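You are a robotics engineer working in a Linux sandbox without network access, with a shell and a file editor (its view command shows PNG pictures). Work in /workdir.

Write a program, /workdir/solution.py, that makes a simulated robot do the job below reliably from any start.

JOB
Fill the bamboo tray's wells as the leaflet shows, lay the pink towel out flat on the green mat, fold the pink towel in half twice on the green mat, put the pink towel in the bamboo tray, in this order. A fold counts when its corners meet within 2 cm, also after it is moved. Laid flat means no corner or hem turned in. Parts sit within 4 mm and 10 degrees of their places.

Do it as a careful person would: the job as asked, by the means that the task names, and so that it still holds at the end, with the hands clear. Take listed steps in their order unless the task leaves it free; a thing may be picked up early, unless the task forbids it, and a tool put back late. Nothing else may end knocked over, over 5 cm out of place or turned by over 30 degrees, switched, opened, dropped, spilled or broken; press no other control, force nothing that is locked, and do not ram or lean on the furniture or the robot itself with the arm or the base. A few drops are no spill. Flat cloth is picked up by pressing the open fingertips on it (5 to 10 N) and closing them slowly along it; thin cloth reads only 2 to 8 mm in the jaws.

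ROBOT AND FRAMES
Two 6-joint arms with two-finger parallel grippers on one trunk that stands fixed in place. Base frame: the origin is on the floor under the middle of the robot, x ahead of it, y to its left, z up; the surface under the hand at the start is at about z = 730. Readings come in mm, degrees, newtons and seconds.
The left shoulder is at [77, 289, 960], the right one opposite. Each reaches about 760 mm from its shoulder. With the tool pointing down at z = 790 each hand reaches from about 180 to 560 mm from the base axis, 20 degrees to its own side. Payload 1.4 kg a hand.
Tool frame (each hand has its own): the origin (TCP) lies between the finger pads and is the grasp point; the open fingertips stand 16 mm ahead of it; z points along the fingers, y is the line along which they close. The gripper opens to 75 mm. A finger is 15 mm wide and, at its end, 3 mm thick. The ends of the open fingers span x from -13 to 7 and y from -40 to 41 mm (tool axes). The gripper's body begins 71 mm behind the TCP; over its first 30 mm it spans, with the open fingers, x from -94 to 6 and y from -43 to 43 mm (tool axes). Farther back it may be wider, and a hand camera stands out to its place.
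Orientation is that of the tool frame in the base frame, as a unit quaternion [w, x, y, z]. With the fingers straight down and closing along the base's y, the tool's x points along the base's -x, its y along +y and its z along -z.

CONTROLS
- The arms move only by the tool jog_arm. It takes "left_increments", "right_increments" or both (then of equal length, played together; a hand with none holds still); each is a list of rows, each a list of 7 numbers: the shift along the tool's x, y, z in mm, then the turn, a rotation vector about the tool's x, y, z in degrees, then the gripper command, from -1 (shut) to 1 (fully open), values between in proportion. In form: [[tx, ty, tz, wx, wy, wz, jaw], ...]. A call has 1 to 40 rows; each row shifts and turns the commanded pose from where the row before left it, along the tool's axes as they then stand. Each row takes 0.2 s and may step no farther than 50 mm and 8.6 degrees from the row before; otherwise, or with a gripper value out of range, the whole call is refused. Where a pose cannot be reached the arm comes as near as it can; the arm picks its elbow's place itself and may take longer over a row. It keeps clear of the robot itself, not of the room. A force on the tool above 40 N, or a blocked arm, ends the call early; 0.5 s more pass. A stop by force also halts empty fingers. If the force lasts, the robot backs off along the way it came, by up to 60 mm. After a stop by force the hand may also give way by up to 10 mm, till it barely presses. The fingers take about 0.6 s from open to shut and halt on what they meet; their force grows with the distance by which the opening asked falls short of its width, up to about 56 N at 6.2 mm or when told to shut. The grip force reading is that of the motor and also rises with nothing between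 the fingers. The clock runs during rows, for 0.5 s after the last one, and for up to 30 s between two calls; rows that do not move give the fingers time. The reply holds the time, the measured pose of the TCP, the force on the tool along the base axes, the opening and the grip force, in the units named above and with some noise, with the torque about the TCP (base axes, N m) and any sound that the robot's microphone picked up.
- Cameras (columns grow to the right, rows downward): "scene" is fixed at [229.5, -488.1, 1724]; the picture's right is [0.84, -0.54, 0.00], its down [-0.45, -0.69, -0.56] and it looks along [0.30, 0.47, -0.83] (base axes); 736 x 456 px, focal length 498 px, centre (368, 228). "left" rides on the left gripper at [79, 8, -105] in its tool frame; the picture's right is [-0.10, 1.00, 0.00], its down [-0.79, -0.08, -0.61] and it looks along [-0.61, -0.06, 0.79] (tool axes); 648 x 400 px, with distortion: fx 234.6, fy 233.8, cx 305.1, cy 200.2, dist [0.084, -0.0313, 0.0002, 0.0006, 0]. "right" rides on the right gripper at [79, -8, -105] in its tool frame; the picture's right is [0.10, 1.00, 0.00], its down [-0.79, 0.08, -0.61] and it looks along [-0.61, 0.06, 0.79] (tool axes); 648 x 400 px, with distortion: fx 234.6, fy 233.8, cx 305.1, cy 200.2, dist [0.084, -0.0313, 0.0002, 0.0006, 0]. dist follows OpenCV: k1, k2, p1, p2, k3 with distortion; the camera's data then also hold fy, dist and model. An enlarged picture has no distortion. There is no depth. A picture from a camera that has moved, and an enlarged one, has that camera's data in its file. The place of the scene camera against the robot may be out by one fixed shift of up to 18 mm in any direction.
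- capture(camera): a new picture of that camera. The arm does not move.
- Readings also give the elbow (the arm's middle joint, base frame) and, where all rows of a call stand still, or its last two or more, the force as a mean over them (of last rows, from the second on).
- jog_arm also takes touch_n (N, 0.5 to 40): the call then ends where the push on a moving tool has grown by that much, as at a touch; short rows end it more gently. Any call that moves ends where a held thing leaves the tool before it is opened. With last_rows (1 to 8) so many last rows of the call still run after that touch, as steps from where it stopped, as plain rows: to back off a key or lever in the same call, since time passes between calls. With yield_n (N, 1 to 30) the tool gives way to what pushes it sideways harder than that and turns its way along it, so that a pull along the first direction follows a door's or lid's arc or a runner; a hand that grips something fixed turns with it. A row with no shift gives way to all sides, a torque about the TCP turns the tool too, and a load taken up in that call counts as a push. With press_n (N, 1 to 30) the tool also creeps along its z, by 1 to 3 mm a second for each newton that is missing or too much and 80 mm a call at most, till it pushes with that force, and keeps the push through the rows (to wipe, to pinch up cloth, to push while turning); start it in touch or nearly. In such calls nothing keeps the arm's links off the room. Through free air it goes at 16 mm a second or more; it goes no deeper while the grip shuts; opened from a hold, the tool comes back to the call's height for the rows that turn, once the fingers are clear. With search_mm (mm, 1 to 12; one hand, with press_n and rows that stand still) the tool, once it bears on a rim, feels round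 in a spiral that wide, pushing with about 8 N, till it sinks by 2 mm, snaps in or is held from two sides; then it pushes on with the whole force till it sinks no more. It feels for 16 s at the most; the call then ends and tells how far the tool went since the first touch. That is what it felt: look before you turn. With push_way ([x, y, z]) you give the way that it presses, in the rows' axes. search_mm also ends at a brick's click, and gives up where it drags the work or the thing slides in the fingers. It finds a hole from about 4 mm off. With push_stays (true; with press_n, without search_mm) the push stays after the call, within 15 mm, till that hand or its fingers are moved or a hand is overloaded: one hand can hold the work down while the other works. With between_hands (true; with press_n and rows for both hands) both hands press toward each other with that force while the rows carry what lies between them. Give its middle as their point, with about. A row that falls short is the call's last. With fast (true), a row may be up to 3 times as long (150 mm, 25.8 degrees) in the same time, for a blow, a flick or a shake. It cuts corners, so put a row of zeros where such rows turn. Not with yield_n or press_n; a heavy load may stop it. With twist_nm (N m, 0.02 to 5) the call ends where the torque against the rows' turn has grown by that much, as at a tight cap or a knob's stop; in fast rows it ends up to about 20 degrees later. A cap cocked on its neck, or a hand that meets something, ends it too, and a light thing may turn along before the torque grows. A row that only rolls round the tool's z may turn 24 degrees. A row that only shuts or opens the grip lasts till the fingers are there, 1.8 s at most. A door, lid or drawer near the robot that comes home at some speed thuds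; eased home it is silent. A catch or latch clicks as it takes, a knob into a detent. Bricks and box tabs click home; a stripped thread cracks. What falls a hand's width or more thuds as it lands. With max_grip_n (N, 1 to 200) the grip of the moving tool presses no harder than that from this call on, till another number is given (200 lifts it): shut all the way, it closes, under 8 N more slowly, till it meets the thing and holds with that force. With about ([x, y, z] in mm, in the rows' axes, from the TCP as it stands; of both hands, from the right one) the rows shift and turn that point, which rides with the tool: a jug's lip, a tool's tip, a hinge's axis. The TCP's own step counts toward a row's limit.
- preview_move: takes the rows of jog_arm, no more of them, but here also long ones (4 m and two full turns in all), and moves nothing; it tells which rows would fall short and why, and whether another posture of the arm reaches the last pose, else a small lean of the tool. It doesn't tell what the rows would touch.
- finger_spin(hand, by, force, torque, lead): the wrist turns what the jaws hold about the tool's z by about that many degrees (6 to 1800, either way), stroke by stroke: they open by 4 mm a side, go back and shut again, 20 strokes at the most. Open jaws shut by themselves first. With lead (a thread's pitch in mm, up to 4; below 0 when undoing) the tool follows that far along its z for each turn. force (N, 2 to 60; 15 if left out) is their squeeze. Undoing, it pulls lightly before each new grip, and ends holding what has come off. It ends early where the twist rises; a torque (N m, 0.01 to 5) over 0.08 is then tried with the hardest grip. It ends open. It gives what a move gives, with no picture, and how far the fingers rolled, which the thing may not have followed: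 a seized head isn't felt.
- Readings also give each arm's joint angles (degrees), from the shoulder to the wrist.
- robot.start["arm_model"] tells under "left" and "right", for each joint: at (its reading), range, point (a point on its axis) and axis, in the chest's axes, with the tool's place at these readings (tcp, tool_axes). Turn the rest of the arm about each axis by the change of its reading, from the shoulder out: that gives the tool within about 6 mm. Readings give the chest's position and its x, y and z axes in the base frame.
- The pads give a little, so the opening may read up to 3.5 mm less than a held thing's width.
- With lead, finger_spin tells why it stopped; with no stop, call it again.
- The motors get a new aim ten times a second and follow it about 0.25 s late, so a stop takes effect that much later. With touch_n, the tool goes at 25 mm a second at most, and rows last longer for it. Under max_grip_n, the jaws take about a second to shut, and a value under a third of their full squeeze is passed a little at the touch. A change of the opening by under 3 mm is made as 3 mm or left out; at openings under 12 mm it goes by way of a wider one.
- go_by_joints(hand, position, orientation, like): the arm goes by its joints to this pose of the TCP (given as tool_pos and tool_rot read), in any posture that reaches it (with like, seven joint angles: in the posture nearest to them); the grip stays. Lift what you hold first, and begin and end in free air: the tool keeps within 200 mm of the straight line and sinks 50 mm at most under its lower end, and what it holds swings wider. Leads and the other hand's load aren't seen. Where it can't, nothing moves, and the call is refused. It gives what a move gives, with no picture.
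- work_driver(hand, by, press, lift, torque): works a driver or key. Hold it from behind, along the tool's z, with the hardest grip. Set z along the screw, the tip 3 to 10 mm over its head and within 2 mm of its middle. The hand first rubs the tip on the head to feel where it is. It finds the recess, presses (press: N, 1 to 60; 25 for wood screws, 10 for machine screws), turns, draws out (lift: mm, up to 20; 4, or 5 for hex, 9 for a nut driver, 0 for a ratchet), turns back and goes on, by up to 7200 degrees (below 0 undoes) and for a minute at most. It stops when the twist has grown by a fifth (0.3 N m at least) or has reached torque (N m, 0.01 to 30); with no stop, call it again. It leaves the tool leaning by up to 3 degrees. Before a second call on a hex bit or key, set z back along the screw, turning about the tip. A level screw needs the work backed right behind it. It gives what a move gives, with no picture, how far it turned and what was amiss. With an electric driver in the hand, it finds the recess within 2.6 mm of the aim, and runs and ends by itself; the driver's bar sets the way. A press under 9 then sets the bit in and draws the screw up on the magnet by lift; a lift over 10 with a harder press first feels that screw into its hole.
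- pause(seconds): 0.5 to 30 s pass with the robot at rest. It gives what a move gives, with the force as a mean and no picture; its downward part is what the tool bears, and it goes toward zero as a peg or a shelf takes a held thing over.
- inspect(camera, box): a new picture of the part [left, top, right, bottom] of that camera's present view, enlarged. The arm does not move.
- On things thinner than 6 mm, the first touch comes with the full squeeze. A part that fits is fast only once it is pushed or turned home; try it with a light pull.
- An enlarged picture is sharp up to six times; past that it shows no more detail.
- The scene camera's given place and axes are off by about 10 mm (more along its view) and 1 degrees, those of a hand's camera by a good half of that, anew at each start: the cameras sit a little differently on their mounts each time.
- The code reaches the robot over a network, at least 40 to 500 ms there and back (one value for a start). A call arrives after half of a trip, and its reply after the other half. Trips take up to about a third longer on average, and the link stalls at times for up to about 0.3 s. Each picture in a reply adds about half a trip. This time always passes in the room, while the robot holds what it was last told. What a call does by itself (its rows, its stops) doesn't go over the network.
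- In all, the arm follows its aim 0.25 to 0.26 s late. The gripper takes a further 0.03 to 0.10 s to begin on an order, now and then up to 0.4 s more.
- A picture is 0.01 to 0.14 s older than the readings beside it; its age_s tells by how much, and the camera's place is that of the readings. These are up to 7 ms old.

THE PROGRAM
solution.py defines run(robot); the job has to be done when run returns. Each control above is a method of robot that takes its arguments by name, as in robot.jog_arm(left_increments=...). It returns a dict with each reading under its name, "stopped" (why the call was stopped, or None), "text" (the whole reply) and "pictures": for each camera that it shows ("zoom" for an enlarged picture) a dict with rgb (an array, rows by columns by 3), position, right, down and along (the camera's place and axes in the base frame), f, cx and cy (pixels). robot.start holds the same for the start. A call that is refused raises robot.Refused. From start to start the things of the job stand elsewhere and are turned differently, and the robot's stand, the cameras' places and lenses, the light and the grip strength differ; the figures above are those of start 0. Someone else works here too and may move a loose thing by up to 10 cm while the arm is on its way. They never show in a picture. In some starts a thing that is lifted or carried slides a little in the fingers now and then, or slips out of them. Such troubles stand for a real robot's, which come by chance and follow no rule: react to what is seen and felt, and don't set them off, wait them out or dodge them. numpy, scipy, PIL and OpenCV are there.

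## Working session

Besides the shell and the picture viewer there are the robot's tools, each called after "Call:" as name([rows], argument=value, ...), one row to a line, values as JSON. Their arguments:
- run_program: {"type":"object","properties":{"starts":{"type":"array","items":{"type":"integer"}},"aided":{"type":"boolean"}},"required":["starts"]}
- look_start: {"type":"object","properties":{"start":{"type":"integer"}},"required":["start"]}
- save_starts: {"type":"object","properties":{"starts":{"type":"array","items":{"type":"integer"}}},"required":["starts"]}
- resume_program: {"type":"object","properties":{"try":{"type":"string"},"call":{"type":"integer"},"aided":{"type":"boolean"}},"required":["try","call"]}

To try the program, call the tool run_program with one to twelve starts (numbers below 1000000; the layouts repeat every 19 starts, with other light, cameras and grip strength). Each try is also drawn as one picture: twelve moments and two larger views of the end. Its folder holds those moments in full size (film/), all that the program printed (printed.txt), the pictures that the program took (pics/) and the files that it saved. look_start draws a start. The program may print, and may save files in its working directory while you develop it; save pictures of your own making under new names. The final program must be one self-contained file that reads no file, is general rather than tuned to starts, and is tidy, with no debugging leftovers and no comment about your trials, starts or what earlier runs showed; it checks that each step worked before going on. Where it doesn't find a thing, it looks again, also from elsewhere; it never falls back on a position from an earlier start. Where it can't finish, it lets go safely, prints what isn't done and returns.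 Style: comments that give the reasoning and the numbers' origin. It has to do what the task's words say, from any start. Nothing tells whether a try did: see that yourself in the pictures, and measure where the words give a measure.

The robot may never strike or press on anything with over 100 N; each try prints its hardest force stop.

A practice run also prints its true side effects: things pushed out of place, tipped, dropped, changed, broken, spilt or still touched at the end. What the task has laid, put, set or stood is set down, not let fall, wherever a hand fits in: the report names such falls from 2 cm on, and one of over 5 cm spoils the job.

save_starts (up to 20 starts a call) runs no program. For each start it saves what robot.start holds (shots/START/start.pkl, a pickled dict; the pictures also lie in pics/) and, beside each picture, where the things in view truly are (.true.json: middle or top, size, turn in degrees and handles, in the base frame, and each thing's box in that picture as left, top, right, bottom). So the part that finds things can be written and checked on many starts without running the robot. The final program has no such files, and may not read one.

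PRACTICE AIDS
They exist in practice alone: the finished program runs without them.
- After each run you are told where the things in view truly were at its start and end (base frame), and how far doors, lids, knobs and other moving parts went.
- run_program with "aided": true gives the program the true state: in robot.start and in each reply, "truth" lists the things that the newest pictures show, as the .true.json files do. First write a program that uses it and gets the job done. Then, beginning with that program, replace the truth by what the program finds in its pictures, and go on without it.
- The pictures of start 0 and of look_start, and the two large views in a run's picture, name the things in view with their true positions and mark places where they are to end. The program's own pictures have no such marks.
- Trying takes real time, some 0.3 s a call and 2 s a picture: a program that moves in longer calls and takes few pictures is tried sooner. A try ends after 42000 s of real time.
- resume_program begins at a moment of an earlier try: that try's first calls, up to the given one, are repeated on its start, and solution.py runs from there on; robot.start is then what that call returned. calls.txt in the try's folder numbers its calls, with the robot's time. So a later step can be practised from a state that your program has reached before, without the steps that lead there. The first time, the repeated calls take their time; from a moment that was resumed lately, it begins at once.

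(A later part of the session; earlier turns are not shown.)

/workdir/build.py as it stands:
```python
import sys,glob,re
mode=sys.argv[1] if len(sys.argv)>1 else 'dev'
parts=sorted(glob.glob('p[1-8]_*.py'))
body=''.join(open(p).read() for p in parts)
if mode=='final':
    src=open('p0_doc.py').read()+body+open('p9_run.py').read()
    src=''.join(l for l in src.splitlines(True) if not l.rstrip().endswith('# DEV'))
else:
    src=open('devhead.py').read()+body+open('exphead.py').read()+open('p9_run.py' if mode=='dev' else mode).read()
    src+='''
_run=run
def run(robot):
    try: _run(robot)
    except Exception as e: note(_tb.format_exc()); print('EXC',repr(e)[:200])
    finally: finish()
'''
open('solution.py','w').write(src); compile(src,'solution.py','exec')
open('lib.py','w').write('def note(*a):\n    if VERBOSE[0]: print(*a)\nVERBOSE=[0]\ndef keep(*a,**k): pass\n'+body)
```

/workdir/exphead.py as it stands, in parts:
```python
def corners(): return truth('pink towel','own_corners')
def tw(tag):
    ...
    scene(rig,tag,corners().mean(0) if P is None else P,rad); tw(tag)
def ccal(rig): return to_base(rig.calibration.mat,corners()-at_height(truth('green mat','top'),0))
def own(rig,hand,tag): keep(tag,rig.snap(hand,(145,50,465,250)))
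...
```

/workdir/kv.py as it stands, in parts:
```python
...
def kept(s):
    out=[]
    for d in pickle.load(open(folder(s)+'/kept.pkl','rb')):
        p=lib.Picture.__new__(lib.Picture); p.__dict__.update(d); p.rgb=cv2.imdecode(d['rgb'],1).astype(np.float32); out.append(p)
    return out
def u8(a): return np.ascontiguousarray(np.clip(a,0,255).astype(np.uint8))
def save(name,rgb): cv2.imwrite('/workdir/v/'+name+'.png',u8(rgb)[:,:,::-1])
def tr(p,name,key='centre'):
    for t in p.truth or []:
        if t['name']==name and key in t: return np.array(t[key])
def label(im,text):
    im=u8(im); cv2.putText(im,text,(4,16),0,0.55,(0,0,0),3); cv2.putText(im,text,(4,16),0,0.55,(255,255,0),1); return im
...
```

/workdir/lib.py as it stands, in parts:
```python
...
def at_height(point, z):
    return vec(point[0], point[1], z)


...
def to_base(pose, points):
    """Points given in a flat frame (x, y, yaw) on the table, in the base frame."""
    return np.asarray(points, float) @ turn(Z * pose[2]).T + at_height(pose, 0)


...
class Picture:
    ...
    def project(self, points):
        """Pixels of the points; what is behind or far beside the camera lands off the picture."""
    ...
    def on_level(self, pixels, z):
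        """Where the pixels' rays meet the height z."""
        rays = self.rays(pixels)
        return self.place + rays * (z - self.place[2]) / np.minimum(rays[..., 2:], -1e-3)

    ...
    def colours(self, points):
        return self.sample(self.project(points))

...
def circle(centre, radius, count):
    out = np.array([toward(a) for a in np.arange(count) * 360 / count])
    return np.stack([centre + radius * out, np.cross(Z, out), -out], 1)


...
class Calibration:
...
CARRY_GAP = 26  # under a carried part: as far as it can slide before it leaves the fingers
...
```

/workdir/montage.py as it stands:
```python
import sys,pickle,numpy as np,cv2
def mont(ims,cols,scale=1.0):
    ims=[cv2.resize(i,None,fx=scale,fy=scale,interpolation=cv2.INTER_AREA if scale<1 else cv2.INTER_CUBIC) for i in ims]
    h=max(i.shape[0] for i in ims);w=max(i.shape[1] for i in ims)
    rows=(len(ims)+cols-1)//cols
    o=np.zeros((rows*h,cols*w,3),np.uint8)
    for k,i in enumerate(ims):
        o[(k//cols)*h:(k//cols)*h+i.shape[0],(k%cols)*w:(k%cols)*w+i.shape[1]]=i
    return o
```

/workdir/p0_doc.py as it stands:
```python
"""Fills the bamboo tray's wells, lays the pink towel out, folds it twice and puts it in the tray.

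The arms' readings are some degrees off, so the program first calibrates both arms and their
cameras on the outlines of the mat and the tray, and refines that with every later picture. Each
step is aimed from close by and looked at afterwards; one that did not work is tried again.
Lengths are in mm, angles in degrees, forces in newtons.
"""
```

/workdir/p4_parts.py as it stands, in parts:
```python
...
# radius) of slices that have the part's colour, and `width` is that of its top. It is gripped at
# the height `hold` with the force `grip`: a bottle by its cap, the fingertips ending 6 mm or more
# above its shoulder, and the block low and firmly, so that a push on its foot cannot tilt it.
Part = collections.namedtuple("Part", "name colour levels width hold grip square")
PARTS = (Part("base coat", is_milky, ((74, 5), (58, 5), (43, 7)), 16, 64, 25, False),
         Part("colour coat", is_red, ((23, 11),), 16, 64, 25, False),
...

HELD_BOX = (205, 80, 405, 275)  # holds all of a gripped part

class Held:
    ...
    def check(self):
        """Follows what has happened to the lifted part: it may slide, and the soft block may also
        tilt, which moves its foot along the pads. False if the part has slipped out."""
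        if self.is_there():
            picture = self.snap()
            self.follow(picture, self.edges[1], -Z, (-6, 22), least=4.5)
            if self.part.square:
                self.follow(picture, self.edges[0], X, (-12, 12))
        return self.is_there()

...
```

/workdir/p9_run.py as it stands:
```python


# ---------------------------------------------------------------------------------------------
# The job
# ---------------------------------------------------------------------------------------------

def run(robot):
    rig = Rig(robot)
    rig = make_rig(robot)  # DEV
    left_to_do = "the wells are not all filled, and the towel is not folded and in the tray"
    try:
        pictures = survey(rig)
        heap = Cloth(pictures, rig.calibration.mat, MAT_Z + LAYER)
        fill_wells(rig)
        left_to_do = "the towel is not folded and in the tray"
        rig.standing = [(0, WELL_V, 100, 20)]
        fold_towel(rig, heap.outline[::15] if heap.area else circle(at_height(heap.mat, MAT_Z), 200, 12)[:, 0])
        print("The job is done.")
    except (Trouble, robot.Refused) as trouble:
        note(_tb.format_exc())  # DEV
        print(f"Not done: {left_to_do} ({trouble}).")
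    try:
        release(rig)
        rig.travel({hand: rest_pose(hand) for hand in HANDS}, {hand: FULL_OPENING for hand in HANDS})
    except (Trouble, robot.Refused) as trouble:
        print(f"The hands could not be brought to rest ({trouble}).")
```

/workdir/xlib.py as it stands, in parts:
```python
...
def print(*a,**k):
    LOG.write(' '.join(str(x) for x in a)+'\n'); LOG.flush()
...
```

```bash
cd /workdir && sed -i 's/16, 64, 25, False/16, 62, 25, False/; s/^CARRY_GAP = 26 .*/CARRY_GAP = 34  # under a carried part: more than it can slide before it leaves the fingers/; s/-Z, (-6, 22), least=4.5/-Z, (-6, 31), least=4.5/; s/^HELD_BOX = (205, 80, 405, 275)/HELD_BOX = (205, 70, 405, 275)/; s/the fingertips ending 6 mm or more/the fingertips ending 4 mm or more/' p4_parts.py && python - <<'E'
import kv,numpy as np
K=kv.kept('095_start23'); last=None
for p in K:
    t=[t for t in p.truth or [] if t['name']=='bamboo tray' and 'centre' in t]
    if t and (last is None or np.abs(np.array(t[0]['centre'])-last).max()>0.9): last=np.array(t[0]['centre']); print(p.n,p.tag,last,t[0]['yaw'])
E
./lg 095_start23 'TOW |SLIDE|LEAN|PAIR|AIM|PUT' 120 | cut -c1-100
```

```text
20 survey [ 425. -244.  743.] -175.0
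210 above [ 426. -244.  743.] -175.0
215 shut [ 438. -245.  743.] -178.0
#175 272s TOW right [391.6 154.7 730. ] [300.1 -49.6 730. ] 52.4
#194 314s PAIR 1.8 [578.  123.6 735. ] [295.4 -93.8 735. ] True [0.0, 0.0]
#249 433s LEAN 31 21
#259 454s AIM [-0.9 -2.9] 1.8
#287 502s PUT inf 90 88.1 -88.0
#290 510s SLIDE (array([408., 130., 730.]), np.float64(136.85201894874035)) -75 [353.7 251.5 754.8]
#298 532s PUT 5.0 90 -153.0 -88.0
```

```bash
cd /workdir
grep -c noview runs/095_*/log.txt | tr '\n' ' '; cat > t51.py <<'E'
import kv,cv2,numpy as np,sys,glob
from lib import *
from montage import mont
ims=[]
for f in sorted(glob.glob('runs/095_*')):
    for p in kv.kept(f[5:]):
        if p.tag==sys.argv[1]:
            mat=p.state[Calibration.MAT]; C=to_base(mat,kv.tr(p,'pink towel','own_corners')-at_height(kv.tr(p,'green mat','top'),0))
            c=C.mean(0); al=p.along; ac=np.cross(al,Z); g=np.arange(-45,30,0.3)
            pts=at_height(c,C[:,2].max()+3)+g[::-1,None,None]*al+(-g[::-1])[None,:,None]*ac
            v=kv.u8((p.colours(pts)/255)**.7*255)
            for k in range(4):
                q=p.on_level(p.project(C[k]+3*Z),C[:,2].max()+3)-c
                cv2.circle(v,(int((q@ac+30)/0.3),int((30-q@al)/0.3)),2,[(0,0,255),(0,255,0),(255,255,0),(0,255,255)][list(np.argsort(C[:,2])).index(k)],-1)
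            ims.append(kv.label(v,f[14:]+p.hand[0]))
kv.save('a',mont(ims,6))
E
python t51.py zT; cp v/a.png v/b.png; python t51.py zB
```

```text
runs/095_start19/log.txt:1 runs/095_start20/log.txt:1 runs/095_start21/log.txt:0 runs/095_start22/log.txt:0 runs/095_start23/log.txt:0 runs/095_start26/log.txt:1 runs/095_start27/log.txt:0 runs/095_start30/log.txt:0 runs/095_start31/log.txt:1 runs/095_start32/log.txt:1 runs/095_start33/log.txt:1 runs/095_start36/log.txt:1 
```

View /workdir/v/b.png

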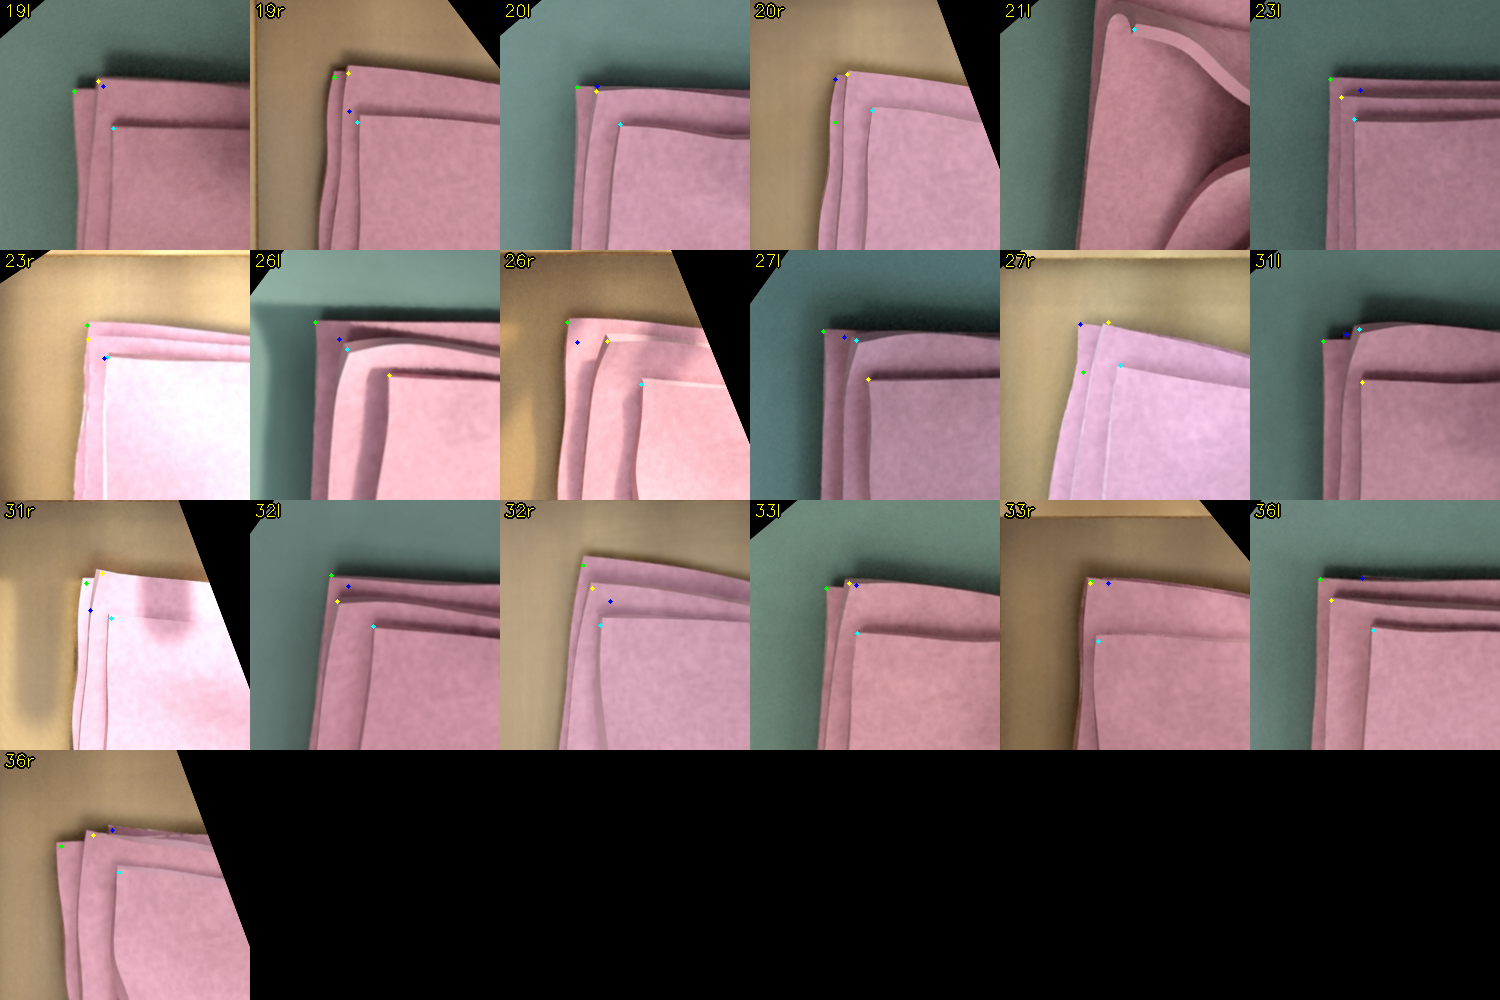

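View /workdir/v/a.png

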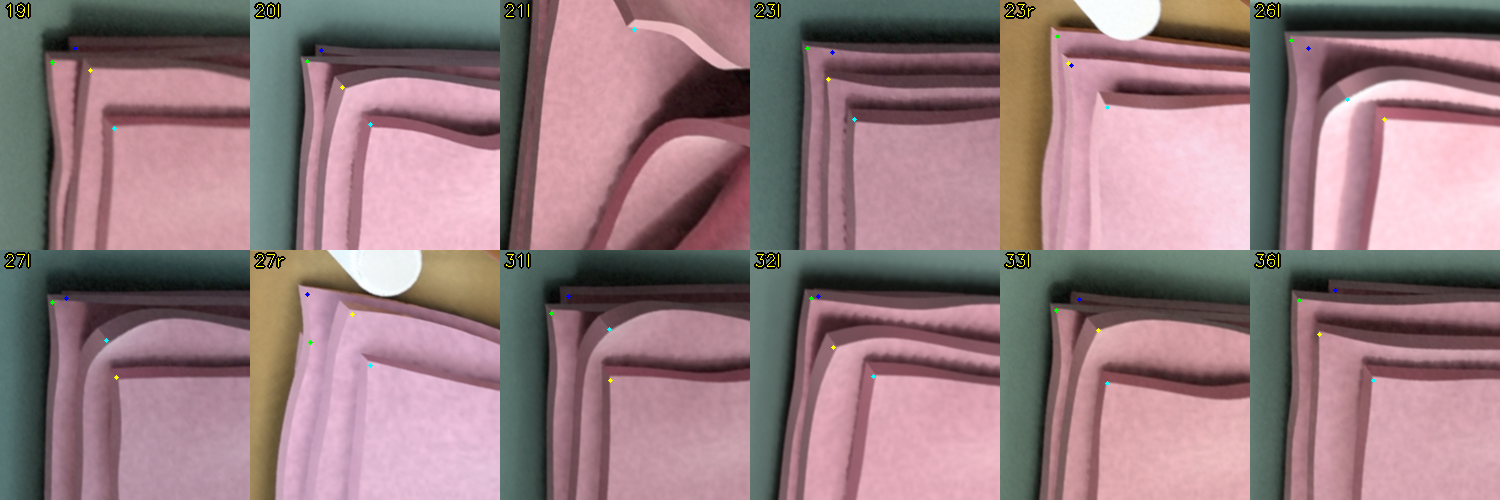

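```bash
cd /workdir && ls && wc -l p*.py devhead.py exphead.py build.py
```

```text
build.py
cv.py
dev.py
devhead.py
exp.py
exp_flat1.py
exp_flip.py
exp_hem.py
exp_prev.py
exp_put.py
exp_put2.py
exphead.py
fit0.py
kv.py
last
layouts.pkl
lg
lib.py
montage.py
mv.py
old_exphead.txt
old_p5.txt
p0_doc.py
p1_base.py
p2_see.py
p3_move.py
p4_parts.py
p5_towel.py
p6_094.txt
p6_cloth.py
p9_run.py
pics
poses.pkl
poses13.pkl
ps.py
qs.py
queue.txt
runs
shots
show.py
sol_082_dev.py
solution.py
start0
t1.py
t10.py
t11.py
t12.py
t13.py
t14.py
t15.py
t16.py
t17.py
t18.py
t19.py
t2.py
t20.py
t21.py
t22.py
t23.py
t24.py
t25.py
t26.py
t27.py
t28.py
t29.py
t3.py
t30.py
t31.py
t32.py
t33.py
t34.py
t35.py
t36.py
t37.py
t38.py
t39.py
t4.py
t40.py
t41.py
t42.py
t43.py
t44.py
t45.py
t46.py
t47.py
t48.py
t49.py
t5.py
t50.py
t51.py
t6.py
t7.py
t8.py
t9.py
t_stats.py
v
xlib.py
     7 p0_doc.py
   144 p1_base.py
   487 p2_see.py
   380 p3_move.py
   494 p4_parts.py
   198 p5_towel.py
   513 p6_cloth.py
    26 p9_run.py
    14 ps.py
    51 devhead.py
   139 exphead.py
    18 build.py
  2471 total
```

```bash
cd /workdir && cat p0_doc.py p1_base.py p9_run.py build.py
```

```text
"""Fills the bamboo tray's wells, lays the pink towel out, folds it twice and puts it in the tray.

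The arms' readings are some degrees off, so the program first calibrates both arms and their
cameras on the outlines of the mat and the tray, and refines that with every later picture. Each
step is aimed from close by and looked at afterwards; one that did not work is tried again.
Lengths are in mm, angles in degrees, forces in newtons.
"""
import collections
import itertools
import math

import cv2
import numpy as np
from scipy import ndimage, stats
from scipy.sparse import csgraph

# ---------------------------------------------------------------------------------------------
# Geometry. Millimetres, degrees and newtons; base frame unless a name says otherwise.
# ---------------------------------------------------------------------------------------------

HANDS = ("left", "right")
X, Y, Z = np.eye(3)
MAT_Z = 730.0  # the table's height, from the job's text
TIP_AHEAD = 16.0  # the fingertips stand this far ahead of the TCP, from the job's text


class Trouble(Exception):
    """A step that cannot be finished; the text says why."""


def vec(*numbers):
    return np.array(numbers, float)


def length(v):
    return np.linalg.norm(v, axis=-1)


def unit(v):
    return v / (length(v)[..., None] + 1e-9)


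def at_height(point, z):
    return vec(point[0], point[1], z)


def bearing(v):
    return math.degrees(math.atan2(v[1], v[0]))


def toward(angle):
    return vec(math.cos(math.radians(angle)), math.sin(math.radians(angle)), 0)


def wrap(angle, period=360.0):
    return (angle + period / 2) % period - period / 2


def ramp(x, zero, one):
    """0 at `zero`, 1 at `one`, linear between and flat outside."""
    return np.clip((x - zero) / (one - zero), 0, 1)


def turn(rotation_vector):
    return cv2.Rodrigues(np.radians(np.asarray(rotation_vector, float)))[0]


def turn_vector(rotation):
    """Inverse of turn(), for turns of less than half a circle."""
    axis = (rotation - rotation.T)[[2, 0, 1], [1, 2, 0]] / 2
    return unit(axis) * math.degrees(math.atan2(length(axis), (np.trace(rotation) - 1) / 2))


def from_quaternion(q):
    angle = 2 * math.atan2(length(vec(*q[1:])), q[0])
    return turn(unit(vec(*q[1:])) * math.degrees(angle))


def attitude(heading, pitch=0.0, roll=0.0):
    """Tool axes with the fingers down and the hand's camera looking toward `heading`; then the
    fingertips are swung forward by `pitch` and toward the tool's +y by `roll`."""
    return turn(Z * heading) @ turn(Y * -pitch) @ turn(X * roll) @ np.diag([-1.0, 1.0, -1.0])


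def leaning(rotation, way, angle):
    """`rotation` with the fingertips swung by `angle` toward the level direction `way`."""
    return turn(np.cross(unit(at_height(way, 0)), Z) * angle) @ rotation


def to_base(pose, points):
    """Points given in a flat frame (x, y, yaw) on the table, in the base frame."""
    return np.asarray(points, float) @ turn(Z * pose[2]).T + at_height(pose, 0)


def from_base(pose, points):
    return (np.asarray(points, float) - at_height(pose, 0)) @ turn(Z * pose[2])


# ---------------------------------------------------------------------------------------------
# The arms. The links are the distances between the joint points of robot.start["arm_model"].
# ---------------------------------------------------------------------------------------------

ARM_BASE = {"left": vec(60, 300, 960), "right": vec(60, -300, 960)}
BEAM_FRONT, BEAM_TOP = 135.0, 900.0  # the beam that carries the arms
SHOULDER_OUT, UPPER_ARM, FOREARM, WRIST_LINK = 20.0, 264.0, vec(-60, 0, 245), 74.0
WRIST_TO_TCP = vec(44, 0, 166.2)
CAMERA_AT = {"left": vec(79, 8, -105), "right": vec(79, -8, -105)}
# The joints' ranges less a few degrees for the calibration offsets. The elbow is straight at 14
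# degrees and is kept well short of that, where the arm would be weak along its length.
JOINT_LOW = vec(-135, -80, 26, -85, -80, -113)
JOINT_HIGH = vec(135, 110, 160, 85, 80, 113)


def forward(hand, q):
    """The TCP's place and axes at these joint angles."""
    axes = turn(Z * q[0])
    place = ARM_BASE[hand] + axes[:, 0] * SHOULDER_OUT
    for angle, link in zip(q[1:4], (Z * UPPER_ARM, FOREARM, Z * WRIST_LINK)):
        axes = axes @ turn(Y * angle)
        place = place + axes @ link
    axes = axes @ turn(X * q[4]) @ turn(Z * q[5])
    return place + axes @ WRIST_TO_TCP, axes


def inverse(hand, place, axes):
    """Joint angles for a pose, elbow up; a pose too far away gives a straight elbow."""
    wrist = place - axes @ WRIST_TO_TCP - ARM_BASE[hand]
    yaw = bearing(wrist)
    m = turn(Z * -yaw) @ axes
    pitch = math.atan2(m[0, 2], m[2, 2]) % (2 * math.pi)
    out = math.hypot(wrist[0], wrist[1]) - SHOULDER_OUT - WRIST_LINK * math.sin(pitch)
    up = wrist[2] - WRIST_LINK * math.cos(pitch)
    forearm = math.hypot(FOREARM[0], FOREARM[2])
    bend = math.acos(max(-1, min(1, (out**2 + up**2 - UPPER_ARM**2 - forearm**2)
                                 / (2 * UPPER_ARM * forearm))))
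    shoulder = math.atan2(out, up) - math.atan2(forearm * math.sin(bend),
                                                UPPER_ARM + forearm * math.cos(bend))
    elbow = bend - math.atan2(FOREARM[0], FOREARM[2])
    side, roll = math.asin(max(-1, min(1, -m[1, 2]))), math.atan2(m[1, 0], m[1, 1])
    return vec(yaw, *np.degrees([shoulder, elbow, pitch - shoulder - elbow, side, roll]))


def joint_room(q):
    """Degrees to the nearest joint limit; below zero the pose is out of reach."""
    return float(np.minimum(q - JOINT_LOW, JOINT_HIGH - q).min())


def behind_beam(points, eye):
    """Whether the beam hides the points from a camera at `eye`."""
    part = np.clip((BEAM_TOP + 5 - points[..., 2]) / (eye[2] - points[..., 2]), 0, 1)
    return points[..., 0] + part * (eye[0] - points[..., 0]) < BEAM_FRONT + 12


# ---------------------------------------------------------------------------------------------
# The job
# ---------------------------------------------------------------------------------------------

def run(robot):
    rig = Rig(robot)
    rig = make_rig(robot)  # DEV
    left_to_do = "the wells are not all filled, and the towel is not folded and in the tray"
    try:
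        pictures = survey(rig)
        heap = Cloth(pictures, rig.calibration.mat, MAT_Z + LAYER)
        fill_wells(rig)
        left_to_do = "the towel is not folded and in the tray"
        rig.standing = [(0, WELL_V, 100, 20)]
        fold_towel(rig, heap.outline[::15] if heap.area else circle(at_height(heap.mat, MAT_Z), 200, 12)[:, 0])
        print("The job is done.")
    except (Trouble, robot.Refused) as trouble:
        note(_tb.format_exc())  # DEV
        print(f"Not done: {left_to_do} ({trouble}).")
    try:
        release(rig)
        rig.travel({hand: rest_pose(hand) for hand in HANDS}, {hand: FULL_OPENING for hand in HANDS})
    except (Trouble, robot.Refused) as trouble:
        print(f"The hands could not be brought to rest ({trouble}).")
import sys,glob,re
mode=sys.argv[1] if len(sys.argv)>1 else 'dev'
parts=sorted(glob.glob('p[1-8]_*.py'))
body=''.join(open(p).read() for p in parts)
if mode=='final':
    src=open('p0_doc.py').read()+body+open('p9_run.py').read()
    src=''.join(l for l in src.splitlines(True) if not l.rstrip().endswith('# DEV'))
else:
    src=open('devhead.py').read()+body+open('exphead.py').read()+open('p9_run.py' if mode=='dev' else mode).read()
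    src+='''
_run=run
def run(robot):
    try: _run(robot)
    except Exception as e: note(_tb.format_exc()); print('EXC',repr(e)[:200])
    finally: finish()
'''
open('solution.py','w').write(src); compile(src,'solution.py','exec')
open('lib.py','w').write('def note(*a):\n    if VERBOSE[0]: print(*a)\nVERBOSE=[0]\ndef keep(*a,**k): pass\n'+body)
```

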